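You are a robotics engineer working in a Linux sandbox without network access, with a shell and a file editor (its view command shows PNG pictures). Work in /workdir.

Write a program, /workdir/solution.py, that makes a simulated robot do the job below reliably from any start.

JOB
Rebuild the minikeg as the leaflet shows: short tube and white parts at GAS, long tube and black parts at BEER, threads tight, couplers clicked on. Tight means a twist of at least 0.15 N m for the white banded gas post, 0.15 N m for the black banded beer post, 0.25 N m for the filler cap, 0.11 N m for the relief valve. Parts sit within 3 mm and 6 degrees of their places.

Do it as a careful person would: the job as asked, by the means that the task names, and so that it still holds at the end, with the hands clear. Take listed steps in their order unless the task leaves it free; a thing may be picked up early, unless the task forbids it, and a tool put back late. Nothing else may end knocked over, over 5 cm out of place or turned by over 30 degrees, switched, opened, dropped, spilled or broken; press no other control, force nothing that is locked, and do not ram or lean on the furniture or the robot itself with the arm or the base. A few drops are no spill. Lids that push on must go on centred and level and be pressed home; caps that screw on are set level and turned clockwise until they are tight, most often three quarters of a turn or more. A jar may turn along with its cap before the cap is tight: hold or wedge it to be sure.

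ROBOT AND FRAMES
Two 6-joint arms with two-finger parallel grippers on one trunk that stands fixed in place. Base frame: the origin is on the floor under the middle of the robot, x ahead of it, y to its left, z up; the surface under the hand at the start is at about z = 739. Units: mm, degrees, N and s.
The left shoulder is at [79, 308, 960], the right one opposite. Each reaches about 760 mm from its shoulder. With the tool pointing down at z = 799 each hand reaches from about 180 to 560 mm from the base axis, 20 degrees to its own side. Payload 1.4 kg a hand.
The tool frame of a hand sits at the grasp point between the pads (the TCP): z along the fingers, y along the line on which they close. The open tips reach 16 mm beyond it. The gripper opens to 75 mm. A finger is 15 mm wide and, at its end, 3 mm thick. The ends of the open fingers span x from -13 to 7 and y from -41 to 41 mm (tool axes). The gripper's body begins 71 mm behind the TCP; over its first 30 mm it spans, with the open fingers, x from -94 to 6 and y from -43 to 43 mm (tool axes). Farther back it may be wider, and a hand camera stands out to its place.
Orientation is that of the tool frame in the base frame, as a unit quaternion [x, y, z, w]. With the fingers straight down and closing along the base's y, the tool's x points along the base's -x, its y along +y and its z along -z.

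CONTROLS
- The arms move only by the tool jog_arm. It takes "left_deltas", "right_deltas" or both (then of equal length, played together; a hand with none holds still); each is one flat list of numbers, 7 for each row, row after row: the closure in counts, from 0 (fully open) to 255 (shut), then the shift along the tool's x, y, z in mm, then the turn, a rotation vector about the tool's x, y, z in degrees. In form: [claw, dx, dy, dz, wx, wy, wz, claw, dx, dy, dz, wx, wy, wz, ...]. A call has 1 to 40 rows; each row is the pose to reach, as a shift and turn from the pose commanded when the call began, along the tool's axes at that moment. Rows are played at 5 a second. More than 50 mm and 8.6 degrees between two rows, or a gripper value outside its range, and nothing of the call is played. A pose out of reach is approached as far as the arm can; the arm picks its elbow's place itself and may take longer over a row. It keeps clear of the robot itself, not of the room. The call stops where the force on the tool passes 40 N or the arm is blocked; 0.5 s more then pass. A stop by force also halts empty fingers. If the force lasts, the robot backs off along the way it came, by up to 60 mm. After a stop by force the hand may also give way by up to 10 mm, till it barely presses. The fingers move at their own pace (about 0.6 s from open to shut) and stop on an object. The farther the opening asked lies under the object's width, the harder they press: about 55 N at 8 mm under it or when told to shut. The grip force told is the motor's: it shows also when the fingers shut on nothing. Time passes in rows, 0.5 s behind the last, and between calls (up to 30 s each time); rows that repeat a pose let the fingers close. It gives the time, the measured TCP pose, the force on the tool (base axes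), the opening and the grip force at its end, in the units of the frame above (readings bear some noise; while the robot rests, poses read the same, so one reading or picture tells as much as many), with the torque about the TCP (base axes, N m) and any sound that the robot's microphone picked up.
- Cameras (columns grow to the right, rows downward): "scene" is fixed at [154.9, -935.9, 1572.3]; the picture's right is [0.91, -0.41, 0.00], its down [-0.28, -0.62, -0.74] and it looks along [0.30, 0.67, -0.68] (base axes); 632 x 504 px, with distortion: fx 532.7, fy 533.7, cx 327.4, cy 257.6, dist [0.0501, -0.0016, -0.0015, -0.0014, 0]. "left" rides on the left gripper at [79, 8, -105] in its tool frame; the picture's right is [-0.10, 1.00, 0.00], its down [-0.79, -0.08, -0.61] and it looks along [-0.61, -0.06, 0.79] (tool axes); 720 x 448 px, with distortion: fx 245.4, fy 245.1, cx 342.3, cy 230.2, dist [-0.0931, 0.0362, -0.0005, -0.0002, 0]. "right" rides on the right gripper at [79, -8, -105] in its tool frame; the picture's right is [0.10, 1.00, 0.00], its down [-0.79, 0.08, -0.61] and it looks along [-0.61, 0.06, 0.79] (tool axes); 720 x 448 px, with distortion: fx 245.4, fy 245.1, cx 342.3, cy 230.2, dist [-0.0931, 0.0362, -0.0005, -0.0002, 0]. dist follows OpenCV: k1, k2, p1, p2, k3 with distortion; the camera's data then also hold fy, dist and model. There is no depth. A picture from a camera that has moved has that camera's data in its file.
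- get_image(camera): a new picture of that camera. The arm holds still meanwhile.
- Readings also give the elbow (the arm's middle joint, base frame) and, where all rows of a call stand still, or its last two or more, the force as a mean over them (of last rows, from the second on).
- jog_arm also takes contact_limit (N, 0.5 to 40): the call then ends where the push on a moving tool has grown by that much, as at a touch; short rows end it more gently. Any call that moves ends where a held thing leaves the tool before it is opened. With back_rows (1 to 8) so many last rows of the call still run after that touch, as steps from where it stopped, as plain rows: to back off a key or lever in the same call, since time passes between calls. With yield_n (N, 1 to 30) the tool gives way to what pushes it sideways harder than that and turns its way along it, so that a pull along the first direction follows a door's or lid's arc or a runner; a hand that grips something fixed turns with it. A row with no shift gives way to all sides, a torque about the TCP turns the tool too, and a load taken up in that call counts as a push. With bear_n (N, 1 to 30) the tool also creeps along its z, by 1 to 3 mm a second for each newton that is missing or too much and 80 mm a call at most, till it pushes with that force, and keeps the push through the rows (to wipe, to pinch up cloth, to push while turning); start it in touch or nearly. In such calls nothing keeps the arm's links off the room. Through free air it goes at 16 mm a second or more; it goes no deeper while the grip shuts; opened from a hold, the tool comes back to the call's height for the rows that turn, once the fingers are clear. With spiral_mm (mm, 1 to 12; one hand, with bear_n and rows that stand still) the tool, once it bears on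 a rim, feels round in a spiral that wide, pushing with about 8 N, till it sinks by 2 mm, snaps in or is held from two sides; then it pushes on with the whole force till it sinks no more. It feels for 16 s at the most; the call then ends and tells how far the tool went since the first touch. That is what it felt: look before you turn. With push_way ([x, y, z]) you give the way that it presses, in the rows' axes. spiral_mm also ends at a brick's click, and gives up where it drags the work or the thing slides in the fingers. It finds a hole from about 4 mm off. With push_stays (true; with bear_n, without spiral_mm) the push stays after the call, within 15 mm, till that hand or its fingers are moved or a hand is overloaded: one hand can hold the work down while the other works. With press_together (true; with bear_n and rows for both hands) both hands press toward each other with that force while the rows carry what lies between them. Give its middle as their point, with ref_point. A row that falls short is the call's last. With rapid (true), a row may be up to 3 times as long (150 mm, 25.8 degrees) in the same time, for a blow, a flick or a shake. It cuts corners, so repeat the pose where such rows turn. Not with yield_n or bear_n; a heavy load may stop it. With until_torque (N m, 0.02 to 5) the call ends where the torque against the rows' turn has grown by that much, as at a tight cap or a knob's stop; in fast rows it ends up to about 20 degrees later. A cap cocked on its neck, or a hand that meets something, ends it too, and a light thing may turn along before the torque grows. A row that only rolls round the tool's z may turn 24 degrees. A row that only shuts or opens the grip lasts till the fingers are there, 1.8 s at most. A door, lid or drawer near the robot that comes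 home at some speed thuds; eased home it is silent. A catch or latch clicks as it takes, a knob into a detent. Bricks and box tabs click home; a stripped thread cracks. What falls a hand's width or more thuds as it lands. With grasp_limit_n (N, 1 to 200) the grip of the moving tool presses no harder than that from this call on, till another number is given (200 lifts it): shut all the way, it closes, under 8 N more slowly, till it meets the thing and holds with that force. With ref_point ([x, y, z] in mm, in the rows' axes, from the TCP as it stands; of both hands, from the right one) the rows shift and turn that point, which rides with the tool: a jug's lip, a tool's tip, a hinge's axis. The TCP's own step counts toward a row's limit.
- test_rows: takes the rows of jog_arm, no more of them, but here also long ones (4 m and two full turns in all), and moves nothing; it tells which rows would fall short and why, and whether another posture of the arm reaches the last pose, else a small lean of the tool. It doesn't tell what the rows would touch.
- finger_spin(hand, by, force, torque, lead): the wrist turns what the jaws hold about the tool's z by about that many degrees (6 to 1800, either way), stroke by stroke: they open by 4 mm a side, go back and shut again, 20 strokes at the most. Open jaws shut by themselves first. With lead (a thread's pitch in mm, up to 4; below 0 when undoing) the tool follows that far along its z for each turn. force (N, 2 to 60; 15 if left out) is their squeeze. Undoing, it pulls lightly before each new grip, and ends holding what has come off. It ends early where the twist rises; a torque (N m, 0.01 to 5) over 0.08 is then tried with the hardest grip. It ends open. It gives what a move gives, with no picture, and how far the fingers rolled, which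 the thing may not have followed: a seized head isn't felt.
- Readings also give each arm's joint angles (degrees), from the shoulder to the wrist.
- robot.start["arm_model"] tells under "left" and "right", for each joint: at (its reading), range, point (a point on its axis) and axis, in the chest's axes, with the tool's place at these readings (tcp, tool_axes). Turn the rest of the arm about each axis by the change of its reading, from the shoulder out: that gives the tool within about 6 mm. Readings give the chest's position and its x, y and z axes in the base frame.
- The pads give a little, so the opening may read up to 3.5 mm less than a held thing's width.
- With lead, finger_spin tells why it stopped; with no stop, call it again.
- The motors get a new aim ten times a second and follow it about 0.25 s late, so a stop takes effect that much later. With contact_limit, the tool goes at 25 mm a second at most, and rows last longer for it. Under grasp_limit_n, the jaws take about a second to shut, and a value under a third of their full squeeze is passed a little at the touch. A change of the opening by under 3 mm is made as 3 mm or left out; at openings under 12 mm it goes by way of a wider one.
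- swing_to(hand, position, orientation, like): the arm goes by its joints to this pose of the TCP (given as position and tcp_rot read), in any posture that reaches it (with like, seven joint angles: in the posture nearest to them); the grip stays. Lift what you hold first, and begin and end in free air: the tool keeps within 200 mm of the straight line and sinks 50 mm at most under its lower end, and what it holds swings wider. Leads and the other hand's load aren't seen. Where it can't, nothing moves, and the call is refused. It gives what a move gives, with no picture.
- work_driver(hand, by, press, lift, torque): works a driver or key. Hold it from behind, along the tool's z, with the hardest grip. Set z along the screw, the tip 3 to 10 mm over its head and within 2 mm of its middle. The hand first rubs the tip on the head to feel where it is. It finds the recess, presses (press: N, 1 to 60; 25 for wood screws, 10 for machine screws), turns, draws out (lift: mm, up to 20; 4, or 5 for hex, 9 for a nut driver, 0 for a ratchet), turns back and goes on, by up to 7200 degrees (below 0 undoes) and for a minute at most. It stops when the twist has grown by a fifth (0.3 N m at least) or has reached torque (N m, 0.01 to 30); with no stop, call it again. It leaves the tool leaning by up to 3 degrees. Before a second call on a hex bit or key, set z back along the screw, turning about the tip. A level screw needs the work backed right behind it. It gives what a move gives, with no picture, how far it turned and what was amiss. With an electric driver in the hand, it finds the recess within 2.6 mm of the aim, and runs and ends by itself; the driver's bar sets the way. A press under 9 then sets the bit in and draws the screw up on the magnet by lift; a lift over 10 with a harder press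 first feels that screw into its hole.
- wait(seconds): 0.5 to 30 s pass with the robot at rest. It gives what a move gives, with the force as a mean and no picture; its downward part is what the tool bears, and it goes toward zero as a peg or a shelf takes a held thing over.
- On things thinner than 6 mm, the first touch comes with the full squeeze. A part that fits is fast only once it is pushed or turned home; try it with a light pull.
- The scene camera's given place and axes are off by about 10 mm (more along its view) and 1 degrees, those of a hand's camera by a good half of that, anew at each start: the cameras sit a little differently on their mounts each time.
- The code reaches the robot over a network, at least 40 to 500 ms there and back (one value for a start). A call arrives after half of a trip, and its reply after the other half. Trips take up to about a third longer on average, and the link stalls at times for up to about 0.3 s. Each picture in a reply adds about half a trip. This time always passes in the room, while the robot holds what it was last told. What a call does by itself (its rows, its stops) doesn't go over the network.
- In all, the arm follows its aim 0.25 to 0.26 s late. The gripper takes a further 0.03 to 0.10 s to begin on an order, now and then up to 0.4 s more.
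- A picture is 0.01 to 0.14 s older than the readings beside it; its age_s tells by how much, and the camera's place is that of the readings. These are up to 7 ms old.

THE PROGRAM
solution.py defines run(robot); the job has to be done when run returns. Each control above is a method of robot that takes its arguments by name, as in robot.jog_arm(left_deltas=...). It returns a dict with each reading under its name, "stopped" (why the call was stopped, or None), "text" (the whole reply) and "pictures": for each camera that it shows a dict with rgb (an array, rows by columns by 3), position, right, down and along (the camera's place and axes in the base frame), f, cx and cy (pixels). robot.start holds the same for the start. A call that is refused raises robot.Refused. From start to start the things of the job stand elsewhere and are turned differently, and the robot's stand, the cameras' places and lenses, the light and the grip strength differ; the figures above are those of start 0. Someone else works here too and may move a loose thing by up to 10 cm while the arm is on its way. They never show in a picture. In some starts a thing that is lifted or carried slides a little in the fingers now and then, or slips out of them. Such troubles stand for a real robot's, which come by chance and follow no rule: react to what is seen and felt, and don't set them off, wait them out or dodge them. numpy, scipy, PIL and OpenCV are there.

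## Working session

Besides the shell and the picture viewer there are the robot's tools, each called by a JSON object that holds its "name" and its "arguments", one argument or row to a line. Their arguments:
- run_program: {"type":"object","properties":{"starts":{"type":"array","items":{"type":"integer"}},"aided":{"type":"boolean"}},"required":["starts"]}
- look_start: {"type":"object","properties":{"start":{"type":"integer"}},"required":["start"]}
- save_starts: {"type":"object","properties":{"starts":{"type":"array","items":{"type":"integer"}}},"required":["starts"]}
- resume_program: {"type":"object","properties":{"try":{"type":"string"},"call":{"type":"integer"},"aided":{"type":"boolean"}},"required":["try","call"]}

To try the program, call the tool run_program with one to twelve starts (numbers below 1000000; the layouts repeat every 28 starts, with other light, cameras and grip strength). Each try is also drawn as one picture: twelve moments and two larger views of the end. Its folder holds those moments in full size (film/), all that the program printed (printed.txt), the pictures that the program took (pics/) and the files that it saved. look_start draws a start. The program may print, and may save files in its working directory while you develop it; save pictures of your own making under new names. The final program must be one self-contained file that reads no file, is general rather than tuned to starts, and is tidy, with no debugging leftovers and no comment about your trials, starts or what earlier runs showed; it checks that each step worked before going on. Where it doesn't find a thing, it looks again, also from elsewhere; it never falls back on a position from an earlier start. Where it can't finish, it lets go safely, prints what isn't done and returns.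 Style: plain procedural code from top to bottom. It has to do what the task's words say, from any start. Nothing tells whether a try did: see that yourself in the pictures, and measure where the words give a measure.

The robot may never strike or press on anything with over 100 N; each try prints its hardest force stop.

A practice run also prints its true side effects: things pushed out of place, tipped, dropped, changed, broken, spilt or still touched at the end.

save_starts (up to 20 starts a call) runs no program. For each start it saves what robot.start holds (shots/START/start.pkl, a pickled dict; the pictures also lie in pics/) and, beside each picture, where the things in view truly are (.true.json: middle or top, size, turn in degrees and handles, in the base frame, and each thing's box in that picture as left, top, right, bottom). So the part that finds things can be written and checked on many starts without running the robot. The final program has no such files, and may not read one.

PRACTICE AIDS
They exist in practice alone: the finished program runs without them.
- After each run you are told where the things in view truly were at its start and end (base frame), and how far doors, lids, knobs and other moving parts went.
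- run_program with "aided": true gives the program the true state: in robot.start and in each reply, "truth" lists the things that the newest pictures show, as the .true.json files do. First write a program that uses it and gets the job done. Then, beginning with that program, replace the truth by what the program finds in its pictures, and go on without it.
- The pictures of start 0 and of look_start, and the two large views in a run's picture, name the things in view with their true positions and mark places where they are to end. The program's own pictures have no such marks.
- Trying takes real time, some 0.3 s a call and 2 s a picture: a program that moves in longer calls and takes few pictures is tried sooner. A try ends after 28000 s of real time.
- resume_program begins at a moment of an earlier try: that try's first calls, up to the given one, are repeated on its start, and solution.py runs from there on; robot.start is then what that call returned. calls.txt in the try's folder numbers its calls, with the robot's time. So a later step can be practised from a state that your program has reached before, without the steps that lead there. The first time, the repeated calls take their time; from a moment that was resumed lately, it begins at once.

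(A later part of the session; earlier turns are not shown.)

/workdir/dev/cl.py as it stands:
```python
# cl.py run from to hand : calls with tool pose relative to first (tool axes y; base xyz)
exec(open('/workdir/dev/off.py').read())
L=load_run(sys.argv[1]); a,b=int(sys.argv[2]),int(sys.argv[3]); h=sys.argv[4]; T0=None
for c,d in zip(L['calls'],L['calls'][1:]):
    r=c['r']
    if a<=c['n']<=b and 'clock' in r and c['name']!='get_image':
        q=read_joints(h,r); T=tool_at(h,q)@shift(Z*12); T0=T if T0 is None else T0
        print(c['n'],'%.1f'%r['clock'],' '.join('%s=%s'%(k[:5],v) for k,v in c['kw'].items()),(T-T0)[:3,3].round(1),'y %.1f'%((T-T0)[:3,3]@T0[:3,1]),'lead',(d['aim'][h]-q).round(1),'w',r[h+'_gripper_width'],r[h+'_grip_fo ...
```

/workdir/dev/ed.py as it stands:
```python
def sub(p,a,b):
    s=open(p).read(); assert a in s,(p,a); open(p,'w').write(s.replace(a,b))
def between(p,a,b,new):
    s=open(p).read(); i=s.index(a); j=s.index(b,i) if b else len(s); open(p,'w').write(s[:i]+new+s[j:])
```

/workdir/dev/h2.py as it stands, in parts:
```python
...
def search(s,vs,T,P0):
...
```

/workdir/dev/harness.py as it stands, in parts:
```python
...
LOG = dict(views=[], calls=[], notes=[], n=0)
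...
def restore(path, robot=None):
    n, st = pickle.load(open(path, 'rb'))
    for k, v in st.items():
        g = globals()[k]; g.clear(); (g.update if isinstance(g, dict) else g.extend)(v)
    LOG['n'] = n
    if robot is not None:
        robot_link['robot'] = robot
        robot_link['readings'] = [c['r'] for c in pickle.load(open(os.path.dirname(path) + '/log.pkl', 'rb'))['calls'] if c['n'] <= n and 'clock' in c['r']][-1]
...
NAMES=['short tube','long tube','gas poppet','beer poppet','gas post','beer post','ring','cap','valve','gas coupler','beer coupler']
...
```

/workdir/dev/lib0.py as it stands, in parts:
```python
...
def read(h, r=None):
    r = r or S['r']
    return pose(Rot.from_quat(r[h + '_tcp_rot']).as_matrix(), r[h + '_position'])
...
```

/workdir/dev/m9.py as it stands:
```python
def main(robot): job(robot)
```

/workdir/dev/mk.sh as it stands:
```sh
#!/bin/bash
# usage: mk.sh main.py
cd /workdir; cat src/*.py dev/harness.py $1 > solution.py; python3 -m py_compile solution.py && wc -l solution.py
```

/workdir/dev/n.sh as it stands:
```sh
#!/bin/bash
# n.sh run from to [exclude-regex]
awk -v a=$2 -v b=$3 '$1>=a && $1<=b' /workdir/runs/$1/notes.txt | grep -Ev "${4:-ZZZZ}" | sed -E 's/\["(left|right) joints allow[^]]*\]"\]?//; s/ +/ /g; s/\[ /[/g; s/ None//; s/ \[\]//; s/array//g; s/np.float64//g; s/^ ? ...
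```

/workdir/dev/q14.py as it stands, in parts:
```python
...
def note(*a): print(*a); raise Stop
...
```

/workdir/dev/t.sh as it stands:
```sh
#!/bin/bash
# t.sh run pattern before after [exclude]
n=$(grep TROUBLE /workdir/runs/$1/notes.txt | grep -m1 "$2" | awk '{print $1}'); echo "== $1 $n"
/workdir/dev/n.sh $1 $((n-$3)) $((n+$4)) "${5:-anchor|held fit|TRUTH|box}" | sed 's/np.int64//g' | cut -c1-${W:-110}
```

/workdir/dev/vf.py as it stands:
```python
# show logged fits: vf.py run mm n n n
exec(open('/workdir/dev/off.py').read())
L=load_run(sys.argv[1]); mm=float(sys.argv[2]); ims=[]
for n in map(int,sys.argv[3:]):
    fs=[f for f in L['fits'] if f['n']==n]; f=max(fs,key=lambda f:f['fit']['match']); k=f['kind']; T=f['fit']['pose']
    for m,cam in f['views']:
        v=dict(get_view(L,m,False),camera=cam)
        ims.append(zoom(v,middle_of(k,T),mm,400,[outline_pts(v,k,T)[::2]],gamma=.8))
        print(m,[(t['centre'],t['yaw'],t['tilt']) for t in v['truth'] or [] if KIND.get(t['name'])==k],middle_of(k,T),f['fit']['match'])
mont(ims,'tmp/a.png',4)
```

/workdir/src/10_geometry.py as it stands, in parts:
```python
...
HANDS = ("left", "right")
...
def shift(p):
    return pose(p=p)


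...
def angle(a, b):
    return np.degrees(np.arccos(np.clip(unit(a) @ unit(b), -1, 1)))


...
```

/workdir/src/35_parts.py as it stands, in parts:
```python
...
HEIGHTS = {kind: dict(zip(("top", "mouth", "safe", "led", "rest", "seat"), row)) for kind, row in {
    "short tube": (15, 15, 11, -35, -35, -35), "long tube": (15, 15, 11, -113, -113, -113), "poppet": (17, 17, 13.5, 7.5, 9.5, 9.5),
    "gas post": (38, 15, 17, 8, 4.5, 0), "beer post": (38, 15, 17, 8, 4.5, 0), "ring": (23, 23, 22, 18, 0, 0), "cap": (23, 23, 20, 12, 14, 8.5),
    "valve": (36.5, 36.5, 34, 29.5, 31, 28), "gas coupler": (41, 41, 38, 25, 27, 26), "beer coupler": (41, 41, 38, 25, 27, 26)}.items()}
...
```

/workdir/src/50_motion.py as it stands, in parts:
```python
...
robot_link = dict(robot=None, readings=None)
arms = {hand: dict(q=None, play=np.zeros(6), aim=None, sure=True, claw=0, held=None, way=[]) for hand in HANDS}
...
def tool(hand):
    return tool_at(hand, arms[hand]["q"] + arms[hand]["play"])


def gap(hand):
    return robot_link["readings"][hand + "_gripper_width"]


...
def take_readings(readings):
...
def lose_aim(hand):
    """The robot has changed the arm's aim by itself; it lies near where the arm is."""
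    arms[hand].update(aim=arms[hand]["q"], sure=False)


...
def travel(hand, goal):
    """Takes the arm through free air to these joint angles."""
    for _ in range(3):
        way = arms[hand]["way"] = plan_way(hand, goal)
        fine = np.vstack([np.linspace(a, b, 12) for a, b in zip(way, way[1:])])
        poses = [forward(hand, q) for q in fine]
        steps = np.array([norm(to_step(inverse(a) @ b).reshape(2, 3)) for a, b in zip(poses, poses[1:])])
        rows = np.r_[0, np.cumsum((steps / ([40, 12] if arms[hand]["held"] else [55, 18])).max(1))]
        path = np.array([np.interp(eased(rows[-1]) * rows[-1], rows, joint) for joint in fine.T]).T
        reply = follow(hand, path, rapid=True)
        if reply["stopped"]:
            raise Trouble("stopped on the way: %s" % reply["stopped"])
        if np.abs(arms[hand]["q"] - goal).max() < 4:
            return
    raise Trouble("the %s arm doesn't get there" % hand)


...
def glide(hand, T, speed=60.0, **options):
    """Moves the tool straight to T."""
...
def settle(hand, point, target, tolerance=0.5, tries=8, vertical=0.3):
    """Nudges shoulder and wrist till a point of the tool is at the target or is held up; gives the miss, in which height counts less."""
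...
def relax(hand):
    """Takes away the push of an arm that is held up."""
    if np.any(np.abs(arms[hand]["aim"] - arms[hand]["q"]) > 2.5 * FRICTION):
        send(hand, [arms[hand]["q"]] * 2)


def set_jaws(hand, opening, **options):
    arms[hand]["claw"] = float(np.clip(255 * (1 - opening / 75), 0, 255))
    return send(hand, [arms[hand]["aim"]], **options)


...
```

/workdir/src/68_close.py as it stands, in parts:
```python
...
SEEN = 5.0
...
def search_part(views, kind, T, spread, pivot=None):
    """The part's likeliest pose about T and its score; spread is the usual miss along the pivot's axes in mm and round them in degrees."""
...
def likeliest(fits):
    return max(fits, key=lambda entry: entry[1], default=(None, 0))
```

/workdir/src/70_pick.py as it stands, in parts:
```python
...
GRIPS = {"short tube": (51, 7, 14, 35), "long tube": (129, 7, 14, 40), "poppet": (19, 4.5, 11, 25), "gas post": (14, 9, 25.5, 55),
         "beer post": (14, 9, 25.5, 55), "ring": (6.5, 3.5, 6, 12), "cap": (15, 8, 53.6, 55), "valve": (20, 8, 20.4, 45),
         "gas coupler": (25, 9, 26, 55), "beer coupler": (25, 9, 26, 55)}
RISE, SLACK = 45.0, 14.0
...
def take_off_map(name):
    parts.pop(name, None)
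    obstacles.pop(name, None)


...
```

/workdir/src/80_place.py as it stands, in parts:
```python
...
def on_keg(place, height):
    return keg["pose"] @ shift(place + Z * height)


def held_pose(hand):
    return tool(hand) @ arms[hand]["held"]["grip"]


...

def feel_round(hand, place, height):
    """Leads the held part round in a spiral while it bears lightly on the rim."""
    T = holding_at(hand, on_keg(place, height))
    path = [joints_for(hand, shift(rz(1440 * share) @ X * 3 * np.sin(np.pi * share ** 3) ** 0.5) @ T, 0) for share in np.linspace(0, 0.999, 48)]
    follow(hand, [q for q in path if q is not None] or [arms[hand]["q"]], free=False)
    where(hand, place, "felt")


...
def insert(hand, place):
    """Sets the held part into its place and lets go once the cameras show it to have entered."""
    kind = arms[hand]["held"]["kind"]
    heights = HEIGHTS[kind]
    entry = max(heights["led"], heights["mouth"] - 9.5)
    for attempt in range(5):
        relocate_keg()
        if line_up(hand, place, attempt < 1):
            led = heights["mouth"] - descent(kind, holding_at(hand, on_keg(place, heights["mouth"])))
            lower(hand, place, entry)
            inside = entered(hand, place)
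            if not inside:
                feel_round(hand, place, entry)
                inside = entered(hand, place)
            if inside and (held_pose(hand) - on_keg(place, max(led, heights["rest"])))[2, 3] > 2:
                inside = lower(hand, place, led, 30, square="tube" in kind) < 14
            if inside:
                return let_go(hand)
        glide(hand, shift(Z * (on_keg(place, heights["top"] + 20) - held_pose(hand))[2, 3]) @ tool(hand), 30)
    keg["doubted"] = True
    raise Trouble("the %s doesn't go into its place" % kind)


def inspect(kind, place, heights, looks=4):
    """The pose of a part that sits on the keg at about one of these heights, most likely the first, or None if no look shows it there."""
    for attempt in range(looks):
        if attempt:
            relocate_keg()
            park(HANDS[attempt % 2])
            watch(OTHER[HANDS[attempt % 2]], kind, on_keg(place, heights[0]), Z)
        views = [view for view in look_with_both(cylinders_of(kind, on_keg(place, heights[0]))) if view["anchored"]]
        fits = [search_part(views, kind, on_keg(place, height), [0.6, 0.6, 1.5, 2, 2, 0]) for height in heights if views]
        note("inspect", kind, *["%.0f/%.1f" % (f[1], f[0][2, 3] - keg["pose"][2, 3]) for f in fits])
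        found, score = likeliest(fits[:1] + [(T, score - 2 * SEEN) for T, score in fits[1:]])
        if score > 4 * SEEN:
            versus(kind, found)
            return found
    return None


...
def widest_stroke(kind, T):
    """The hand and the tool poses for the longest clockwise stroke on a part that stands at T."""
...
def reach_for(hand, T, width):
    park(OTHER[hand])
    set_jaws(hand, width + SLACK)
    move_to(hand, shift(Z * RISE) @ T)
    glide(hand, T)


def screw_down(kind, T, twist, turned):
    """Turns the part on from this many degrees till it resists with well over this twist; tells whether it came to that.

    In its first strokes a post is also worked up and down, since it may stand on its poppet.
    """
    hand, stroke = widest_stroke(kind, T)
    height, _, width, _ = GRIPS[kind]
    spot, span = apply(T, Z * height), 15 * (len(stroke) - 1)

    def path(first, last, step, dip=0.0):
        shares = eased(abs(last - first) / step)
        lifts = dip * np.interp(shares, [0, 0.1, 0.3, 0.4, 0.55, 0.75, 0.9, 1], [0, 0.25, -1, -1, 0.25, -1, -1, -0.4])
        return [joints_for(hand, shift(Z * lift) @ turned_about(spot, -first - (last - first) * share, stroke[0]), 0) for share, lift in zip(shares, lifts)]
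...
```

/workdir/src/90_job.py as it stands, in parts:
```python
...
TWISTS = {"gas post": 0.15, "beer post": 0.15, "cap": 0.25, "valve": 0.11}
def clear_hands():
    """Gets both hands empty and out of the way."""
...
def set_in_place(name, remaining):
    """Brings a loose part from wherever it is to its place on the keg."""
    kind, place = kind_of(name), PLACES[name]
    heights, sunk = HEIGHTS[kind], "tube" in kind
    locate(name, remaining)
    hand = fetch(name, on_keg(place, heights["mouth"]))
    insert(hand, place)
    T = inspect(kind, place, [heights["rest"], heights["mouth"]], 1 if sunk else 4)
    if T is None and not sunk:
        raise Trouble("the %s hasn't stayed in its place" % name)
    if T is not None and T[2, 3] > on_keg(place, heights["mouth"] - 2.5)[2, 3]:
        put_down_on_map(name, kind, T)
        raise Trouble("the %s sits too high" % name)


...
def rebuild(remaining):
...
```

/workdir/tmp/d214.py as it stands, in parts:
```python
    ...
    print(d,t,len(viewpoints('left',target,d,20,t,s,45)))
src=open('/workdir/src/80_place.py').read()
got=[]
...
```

View /workdir/tmp/a.png

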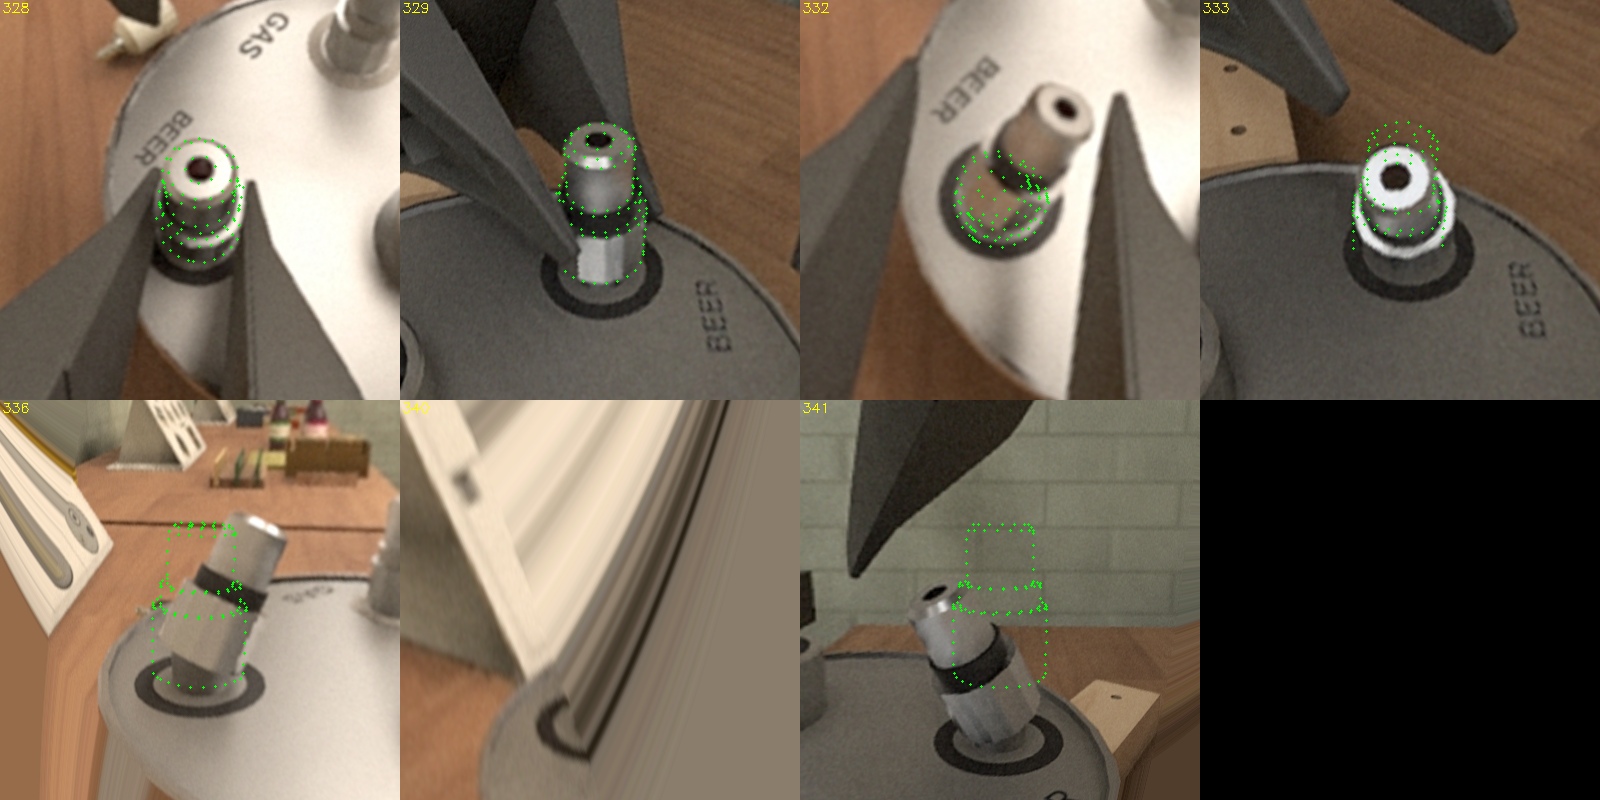

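```bash
cd /workdir && cat > tmp/ps.py <<'E'
import glob,re,sys
rows=[]
for f in sorted(glob.glob('/workdir/runs/0[45]*_start*/notes.txt')+glob.glob('/workdir/runs/0[6-9]*_start*/notes.txt')):
    if f.split('/')[3][:3]<sys.argv[1]: continue
    L=open(f).read().split('\n')
    for k in sys.argv[2:]:
        idx=[i for i,l in enumerate(L) if 'CHECKPOINT in '+k in l]
        if not idx: continue
        vs=[l for l in L[:idx[0]] if 'versus '+k in l][-2:]
        g=lambda l:(float(re.search(r'end \[(.*?)\]',l).group(1).split()[2]),re.search(r'tilt (\S+)',l).group(1).split('/')[1])
        e=[i for i,l in enumerate(L) if l.endswith('CHECKPOINT '+k)]
        t=[l.split()[3] for l in L[idx[0]:e[0] if e else None] if ' turned ' in l]
        if len(vs)==2: rows.append((g(vs[0])[0],'%.0f>%.0f/%s:%s'%(g(vs[0])[0],*g(vs[1]),t[-1].split('.')[0] if t else '')))
print(' '.join(r[1] for r in sorted(rows)))
E
python3 tmp/ps.py 044 "gas post" "beer post"; for k in cap valve "gas coupler"; do echo $k; python3 tmp/ps.py 048 "$k"; done
```

```text
7>4/0:1069 7>4/0:1090 7>4/0:1071 7>4/0:1077 7>4/0:1076 7>4/0:1073 8>7/1:1108 8>7/4:1100 8>4/0:1078 8>4/0:1082 8>4/0:1072 8>4/0:1077 8>4/0:1079 8>4/0:1074 8>7/3:1489 8>7/2:1490 8>7/2:1712 8>7/3:1101 8>4/0:1077 8>7/3:1255 8>7/2:1280 8>4/0:1087 8>7/3:1311 8>4/0:1073 8>4/0:1077 8>4/0:1078 8>8/1:1285 8>4/0:1081 8>4/0:1081 8>4/0:1089 8>4/0:1085 9>4/0:1075 9>6/2:1313 9>4/0:1075 9>7/2:1076 9>4/0:1091 9>4/0:1070 9>4/0:1079 9>4/0:1072 9>4/0:1074 9>7/3:1192 9>7/2:1284 9>4/0:1067 10>4/0:1085 10>5/0:1093 10>4/0:1065 10>4/0:1089 10>7/3:1289 10>5/0:1083 11>6/6:1329 12>4/0:1074 12>7/3:1226 12>4/0:1077 12>7/4:1311 12>7/3:1279 12>4/0:1081 12>4/0:1072 12>4/0:1082 12>4/0:1083 12>7/4:1120 12>7/9:1762 13>7/3:1127 13>5/0:1087 13>12/12:2118 13>12/14:3 13>4/0:1086 14>4/0:181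 14>4/0:1078 17>6/6:1570
cap
13>13/0:1083 14>14/0:1086 14>14/0:1089 14>14/0:1082 14>14/0:1085 14>14/0:1086 14>14/0:1087 14>14/0:1091 14>13/0:1086 14>14/0:1091 14>14/0:1081 14>14/0:1084 14>14/0:1084 14>14/0:1086 14>14/0:1088 14>14/0:1087 14>14/0:1090 14>14/0:1084 14>14/0:1085 14>14/0:1081 14>14/0:1085 14>14/0:1087 14>13/0:1086 15>14/0:1085 15>14/0:1084 15>14/0:1083 15>13/0:1085 16>14/0:1092
valve
31>31/0:1088 31>31/0:1087 31>31/0:1100 31>30/0:1084 31>31/0:1083 31>31/0:1083 31>30/0:1084 31>31/0:1084 31>31/0:1088 31>31/0:1090 31>31/0:1082 31>31/0:1075 31>31/0:1083 31>31/0:1098 31>31/0:1080 31>31/0:1082 31>31/0:1099 31>31/0:1094 32>31/0:1079 32>31/0:1083 32>30/0:1086 32>32/0:1082 33>31/0:1089 33>31/0:1082 33>31/0:1085 33>31/0:1085 34>31/0:1101 34>30/0:1092
gas coupler
30>27/0: 30>27/0: 31>27/0: 31>27/0: 31>27/0: 31>27/0: 31>27/0: 31>27/0: 31>27/0: 31>27/0: 31>27/0: 32>27/0: 32>26/0: 32>26/0: 32>27/0: 32>27/0: 33>27/0: 33>27/0: 33>27/0: 33>27/0: 33>27/0: 33>27/0: 33>27/0: 33>27/0: 34>27/0: 34>27/0: 37>27/0: 38>27/0:
```

```bash
cd /workdir && python3 - <<'E'
import glob,re,collections
c=collections.Counter(); o=[]
for f in sorted(glob.glob('/workdir/runs/0[345]*_start*/notes.txt')):
    last=None
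    for l in open(f):
        if 'at grasp' in l: last=l.split()[:2]; lined=0
        if 'held fit' in l: lined=1
        if 'TROUBLE' in l:
            t=l.split('TROUBLE')[1].strip()
            if f>='/workdir/runs/044': c[re.sub(r'(gas|beer|short|long) ','',t)[:60]]+=1
            if 'slipped' in l and last: o.append('%s+%d/%.0fs%s'%(t.split()[-3],int(l.split()[0])-int(last[0]),float(l.split()[1])-float(last[1]),'*'*lined))
print(' '.join(o))
for k,v in c.most_common(): print(v,k)
E
dev/t.sh 055_start224 "hasn't stayed" 32 25 "box|pick|anchor"; dev/t.sh 055_start217 "where it was" 6 60 "box|anchor"; sed -n '/^def has_room/,/^$/p' src/65_find.py
```

```text
valve+1/2s post+1/3s post+1/3s post+1/3s post+1/2s cap+2/5s coupler+1/2s post+1/2s post+1/3s valve+1/3s ring+2/5s poppet+2/7s coupler+1/3s
10 no way to take the post
6 the part doesn't lie as it seemed to
6 the left arm finds no place to look from
5 the post slipped out
5 the cap isn't to be seen
5 the post isn't to be seen
3 out of reach for the right arm
3 no room to turn the coupler
3 the coupler doesn't click
2 the valve doesn't go into its place
2 the post doesn't get tight
2 the coupler slipped out
2 the post isn't where it was
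1 the coupler sits too high
1 no way to take the tube
1 the coupler isn't where it was
1 the fingers don't get to the valve
1 the cap slipped out
1 the fingers don't get to the poppet
1 the valve isn't where it was
1 the valve slipped out
1 the cap isn't where it was
1 the post hasn't stayed in its place
1 the ring slipped out
1 the poppet hasn't stayed in its place
1 the poppet slipped out
== 055_start224 229
202 held fit 53.13 [-0.74 0.05 1.47 -0.03 -0.5 0.03]
202 versus poppet end [47.08 -26.87 27.99] tilt 0/1 err [-0.41 -0.83 -0.51]
205 held fit 49.54 [-0.09 0.1 0.1 0.08 -0.46 -0.06]
205 versus poppet end [47.48 -27.96 18.59] tilt 1/1 err [-0.78 0.1 0.09]
211 lower 7 tip [-0.63 -0.03 10.78] axis [0.24 -0.72] F [0.3, -0.3, 2.0] w 9.60
213 held fit 34.38 [0.38 0.07 -0.07 -0.04 1.75 -0.03]
213 versus poppet end [48.11 -28.88 10.98] tilt 1/0 err [-0.34 -0.41 -0.52]
217 inspect poppet -24/9.6 -24/9.7
221 inspect poppet -6/9.0 -6/9.0
225 inspect poppet -13/9.8 -11/9.6
229 inspect poppet -17/8.7 -20/15.8
229 TROUBLE the beer poppet hasn't stayed in its place
245 LID beer poppet 6 -28.15
== 055_start217 481
477 inspect ring 282/-0.4 135/8.0
477 versus ring end [0.36 36.27 -0.4 ] tilt 0/0 err [-0.7 0.08 -0.4 ]
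477 CHECKPOINT in ring
477 CHECKPOINT ring
477 PLAN cap ('right', ([30]), (5.8)) ('right', ([30]), (5.8))
481 pick fit cap -34.92 [-5.57 0.47 -0.15 0.22 0.05 -0. ]
481 TROUBLE the cap isn't where it was
497 LID cap 6 -120.55
531 survey 16 []
531 PLAN cap ('right', ([30]), (6.1)) ('right', ([30]), (6.1))
534 pick fit cap 71.03 [-0.49 -1.31 0.83 0.11 -0.27 -0. ]
537 pick fit cap 71.11 [0.27 0.75 1.31 0.02 0.12 0. ]
539 pick miss 0.94
540 at grasp [-0.74 -0.29 -0.96 -0.11 0.15 -0.04] width 52.20
def has_room(kind, T):
    """Whether a part at T would be clear of all that has been found."""
    axis = apply(T, np.outer(np.linspace(0.3 if upright(T) else 0.1, 0.9, 9), Z * length_of(kind)))
    things = surroundings("left", ("bench", "ring", "unseen"), False)
    if kind == "poppet" and "ring" in parts and np.abs(norm((axis - parts["ring"]["pose"][:3, 3])[:, :2]) - 24.5).min() < 5:
        return False
    return kind == "ring" or min(distance_to(thing, axis).min() for thing in things) > 1
```

```bash
cd /workdir && dev/n.sh 055_start224 185 330 "box|anchor|held fit|versus|inspect" | grep -E "PLAN|survey|TROUBLE|grasp|CHECK"; python3 dev/vf.py 055_start224 45 213 217 | cut -c1-150; python3 dev/cl.py 055_start224 211 216 right | cut -c1-200
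```

```text
195 at grasp [0.85 -0.4 -0.11 0.24 0.22 -0.13] width 9.60
229 TROUBLE the beer poppet hasn't stayed in its place
279 survey 16 [[388. 67. 744.]]
280 survey 16 [[391. 67. 744.]]
280 PLAN beer poppet ('left', ([-42, 0]), (42.4)) ('right', ([13., 19., -8., -1., -4., 0.]), (6.7))
289 at grasp [-0.58 -0.29 -0.82 0.04 -0.14 -0.02] width 22.60
291 TROUBLE the beer poppet slipped out
212 [([257.0, -106.0, 888.0], -107.0, 0), ([353.0, -96.0, 885.0], 103.0, 0)] [ 256.05 -105.94  892.24] 34.377639764653544
213 [([257.0, -106.0, 888.0], -107.0, 0), ([353.0, -96.0, 885.0], 103.0, 0)] [ 256.05 -105.94  892.24] 34.377639764653544
216 [([388.0, 67.0, 738.0], 6.0, 90), ([353.0, -96.0, 885.0], 103.0, 0)] [ 256.24 -106.56  890.87] -24.03820785701384
217 [([388.0, 67.0, 738.0], 6.0, 90), ([353.0, -96.0, 885.0], 103.0, 0)] [ 256.24 -106.56  890.87] -24.03820785701384
211 491.6 left_=7 [0. 0. 0.] y 0.0 lead [ 0.4  0.4 -0.6 -0.2 -0.5 -0.2] w 75.0 0.0 F [-4.4, -0.7, -1.7]  
214 494.2 left_=1 [0. 0. 0.] y 0.0 lead [ 0.4  0.4 -0.6 -0.2 -0.5 -0.2] w 75.0 0.0 F [-5.3, -0.1, -1.2]  thud
215 496.5 left_=7 [0. 0. 0.] y 0.0 lead [ 0.4  0.4 -0.6 -0.2 -0.5 -0.2] w 75.0 0.1 F [-4.7, -1.1, -2.1]  
```

View /workdir/tmp/a.png

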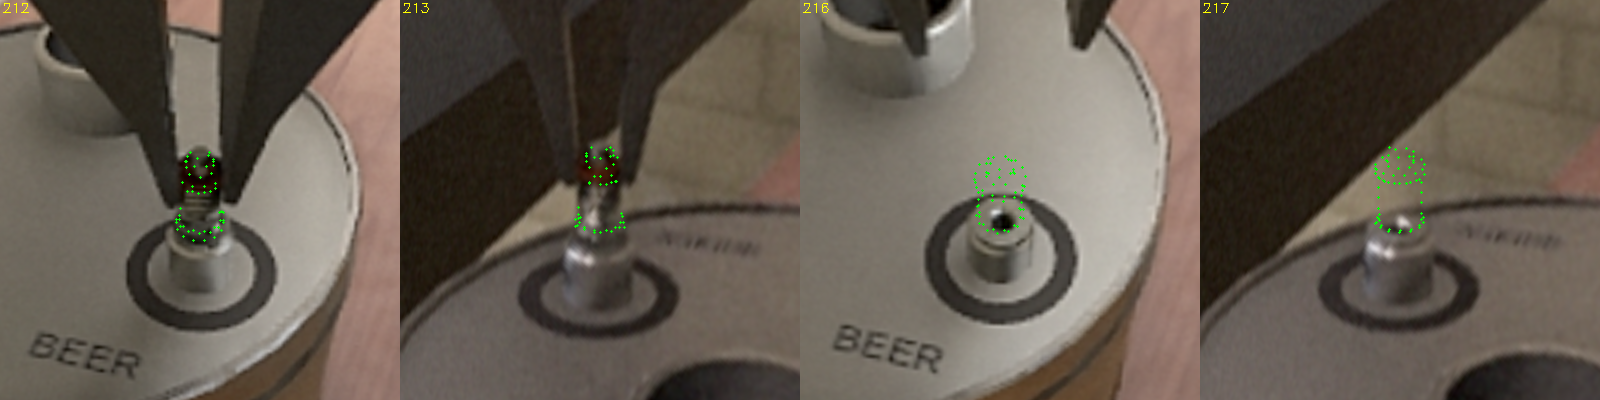

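```bash
cd /workdir && python3 - <<'E'
import sys; sys.path.insert(0,'dev')
from ed import *
sub('src/80_place.py','''        note("inspect", kind,''','''        if views and likeliest(fits)[1] < 8 * SEEN and "tube" not in kind:
            fits += [search_part(views, kind, on_keg(place, heights[0] + 3), [1.5, 1.5, 2, 12, 12, 0], on_keg(place, HEIGHTS[kind]["mouth"])) for _ in range(4)]
        note("inspect", kind,''')
sub('src/80_place.py','''def screw_down(''','''def straighten(kind, place, lean):
    """Squares a part that leans this way in its place by closing the jaws on it, and pushes it down lightly."""
    hand, stroke = widest_stroke(kind, on_keg(place, HEIGHTS[kind]["rest"] + 4))
    T, width = max(stroke, key=lambda T: abs(T[:3, 1] @ lean)), GRIPS[kind][2]
    reach_for(hand, T, width + 24)
    settle(hand, np.zeros(3), T[:3, 3], 0.8, 4)
    set_jaws(hand, 0, grasp_limit_n=20)
    glide(hand, shift(-Z * 7) @ T, 8, free=False)
    note("straightened", gap(hand), (tool(hand) - T)[:3, 3], robot_link["readings"][hand + "_force"])
    relax(hand)
    set_jaws(hand, width + SLACK)
    glide(hand, shift(Z * RISE) @ T)


def screw_down(''')
sub('src/90_job.py','''    if T is None and not sunk:
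''','''    for _ in range(3):
        if T is not None and angle(T[:3, 2], Z) > 10 and (kind in TWISTS or "coupler" in kind):
            straighten(kind, place, T[:3, 2])
            T = inspect(kind, place, [heights["rest"], heights["mouth"]])
    if T is None and not sunk:
''')
sub('src/35_parts.py','''"gas post": (38, 15, 17, 8, 4.5, 0), "beer post": (38, 15, 17, 8, 4.5, 0)''','''"gas post": (38, 15, 17, 4, 4.5, 0), "beer post": (38, 15, 17, 4, 4.5, 0)''')
sub('src/80_place.py','''            if inside and (held_pose(hand) - on_keg''','''            if inside and "post" in kind and (held_pose(hand) - on_keg(place, heights["rest"]))[2, 3] > 2:
                feel_round(hand, place, led, 2.0)
            elif inside and (held_pose(hand) - on_keg''')
sub('src/80_place.py','''def feel_round(hand, place, height):''','''def feel_round(hand, place, height, radius=3.0):''')
sub('src/80_place.py','''@ X * 3 * np.sin''','''@ X * radius * np.sin''')
E
cat > dev/m10.py <<'E'
def main(robot):
    global locate, fetch, insert
    restore('/workdir/runs/055_start220/ck_gas post.pkl',robot); LOG['n']=333
    for h in HANDS: arms[h].update(q=None,held=None)
    take_readings(robot.start)
    for h in HANDS: lose_aim(h); arms[h]['claw']=255*(1-min(gap(h),75)/75)
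    take_off_map('beer post')
    locate=fetch=insert=lambda *a: None
    rebuild(NAMES[5:6]); clear_hands()
E
dev/mk.sh dev/m10.py
```

```text
2504 solution.py
```

{"name": "resume_program", "arguments": {
  "try": "runs/055_start220",
  "call": 333,
  "aided": true
}}

```text
start 220: the program ran to its end; ended at 975 s after 87 calls; force stops 0; side effects: none; picture: runs/056_start220/film.png
truly, at the start (base frame, mm): minikeg middle [380.0, 20.0, 816.0], turned 49.0 degrees; short gas tube middle [292.0, 205.0, 766.0], turned -67.0 degrees; poppet valve middle [526.0, 46.0, 753.0], turned 27.0 degrees; long beer tube middle [510.0, 283.0, 811.0], turned -119.0 degrees; poppet valve middle [389.0, 338.0, 753.0], turned 46.0 degrees; sealing ring middle [426.0, -279.0, 744.0], turned 116.0 degrees; white banded gas post middle [471.0, 432.0, 752.0], turned 95.0 degrees; gas coupler middle [473.0, -140.0, 753.0], turned 39.0 degrees; black banded beer post middle [627.0, 28.0, 752.0], turned -73.0 degrees; beer coupler middle [530.0, -282.0, 753.0], turned -17.0 degrees; filler cap middle [294.0, -212.0, 754.0], turned -98.0 degrees; relief valve middle [225.0, 312.0, 750.0], turned 62.0 degrees; parts block middle [392.0, 236.0, 749.0], turned -86.0 degrees; tube rack middle [494.0, 255.0, 758.0], turned -119.0 degrees
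truly, at the end (base frame, mm): minikeg middle [380.0, 20.0, 816.0], turned 48.0 degrees; poppet valve middle [368.0, -34.0, 892.0], turned 52.0 degrees; sealing ring middle [426.0, -279.0, 744.0], turned 116.0 degrees; white banded gas post middle [369.0, -34.0, 891.0], turned -158.0 degrees; gas coupler middle [473.0, -140.0, 753.0], turned 39.0 degrees; black banded beer post middle [432.0, 38.0, 891.0], turned 23.0 degrees; beer coupler middle [530.0, -282.0, 753.0], turned -17.0 degrees; filler cap middle [294.0, -212.0, 754.0], turned -98.0 degrees; relief valve middle [225.0, 312.0, 750.0], turned 62.0 degrees; parts block middle [392.0, 236.0, 749.0], turned -86.0 degrees; tube rack middle [494.0, 255.0, 758.0], turned -119.0 degrees
cpu 4 real 270 calls 420 MB 273
```

```bash
cd /workdir && dev/n.sh 056_start220 0 999 "anchor|test" | cut -c1-120
```

```text
335 inspect beer post -32/-2.0 -44/10.5 104/8.9 104/9.0 105/9.1 72/9.6
335 versus beer post end [48.29 -28.02 9.11] tilt 28/28 err [-0.82 0.09 0.22]
342 straightened 24.40 [-0.32 -0.17 -2.08] [1.5, -1.4, 3.9]
346 inspect beer post 52/3.1 54/3.5
346 versus beer post end [49.32 -24.98 3.06] tilt 8/0 err [-0.55 -0.4 -1.65]
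346 CHECKPOINT in beer post
346 stroke left 9 10.00
353 turned 119.56 24.00 [-6.2, 5.4, -2.0] [-0.14, -0.11, 0.07] False
355 TRUTH black banded beer post [48.84 -27.34 3.5 ] tilt 0 yaw -104.00
360 turned 239.11 24.00 [-5.6, 3.8, -0.7] [0.1, 0.3, 0.1] False
362 TRUTH black banded beer post [48.84 -27.34 3.5 ] tilt 0 yaw 137.00
366 turned 358.76 23.80 [-3.6, 3.0, -0.7] [-0.1, -0.09, 0.13] False
368 TRUTH black banded beer post [48.17 -26.6 2.5 ] tilt 0 yaw 17.00
373 turned 478.18 24.00 [-7.3, 4.2, -2.7] [0.04, 0.01, 0.09] False
375 TRUTH black banded beer post [48.17 -26.6 2.5 ] tilt 0 yaw -103.00
379 turned 597.59 23.80 [2.3, -0.5, 2.0] [-0.11, -0.17, 0.07] False
381 TRUTH black banded beer post [48.17 -26.6 2.5 ] tilt 0 yaw 137.00
386 turned 717.25 24.00 [2.2, -0.7, 0.9] [0.0, -0.12, 0.08] False
388 TRUTH black banded beer post [48.17 -26.6 1.5 ] tilt 0 yaw 17.00
391 turned 836.57 23.80 [0.4, -0.4, 0.6] [0.1, -0.05, 0.09] False
393 TRUTH black banded beer post [48.17 -26.6 1.5 ] tilt 0 yaw -103.00
398 turned 956.34 23.80 [-6.7, 4.9, 0.1] [-0.03, -0.29, 0.09] False
400 TRUTH black banded beer post [48.17 -26.6 0.5 ] tilt 0 yaw 137.00
404 turned 1062.08 23.80 [0.3, 0.2, 0.9] [0.04, -0.09, -0.1] True
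406 TRUTH black banded beer post [48.17 -26.6 0.5 ] tilt 0 yaw 31.00
411 turned 1070.37 24.40 [-5.6, 2.1, -0.6] [0.09, -0.01, 0.36] True
413 TRUTH black banded beer post [48.17 -26.6 0.5 ] tilt 0 yaw 23.00
416 inspect beer post 61/-0.4 61/-0.2
416 versus beer post end [47.42 -27.61 -0.44] tilt 2/0 err [-0.14 -1.41 -0.95]
416 CHECKPOINT beer post
420 CHECKPOINT end
```

```bash
cd /workdir && dev/mk.sh dev/m9.py && ls runs | tail -3 && grep -n "straighten" src/*.py
```

```text
2496 solution.py
055_start223
055_start224
056_start220
src/80_place.py:251:def straighten(kind, place, lean):
src/80_place.py:259:    note("straightened", gap(hand), (tool(hand) - T)[:3, 3], robot_link["readings"][hand + "_force"])
src/90_job.py:51:            straighten(kind, place, T[:3, 2])
```

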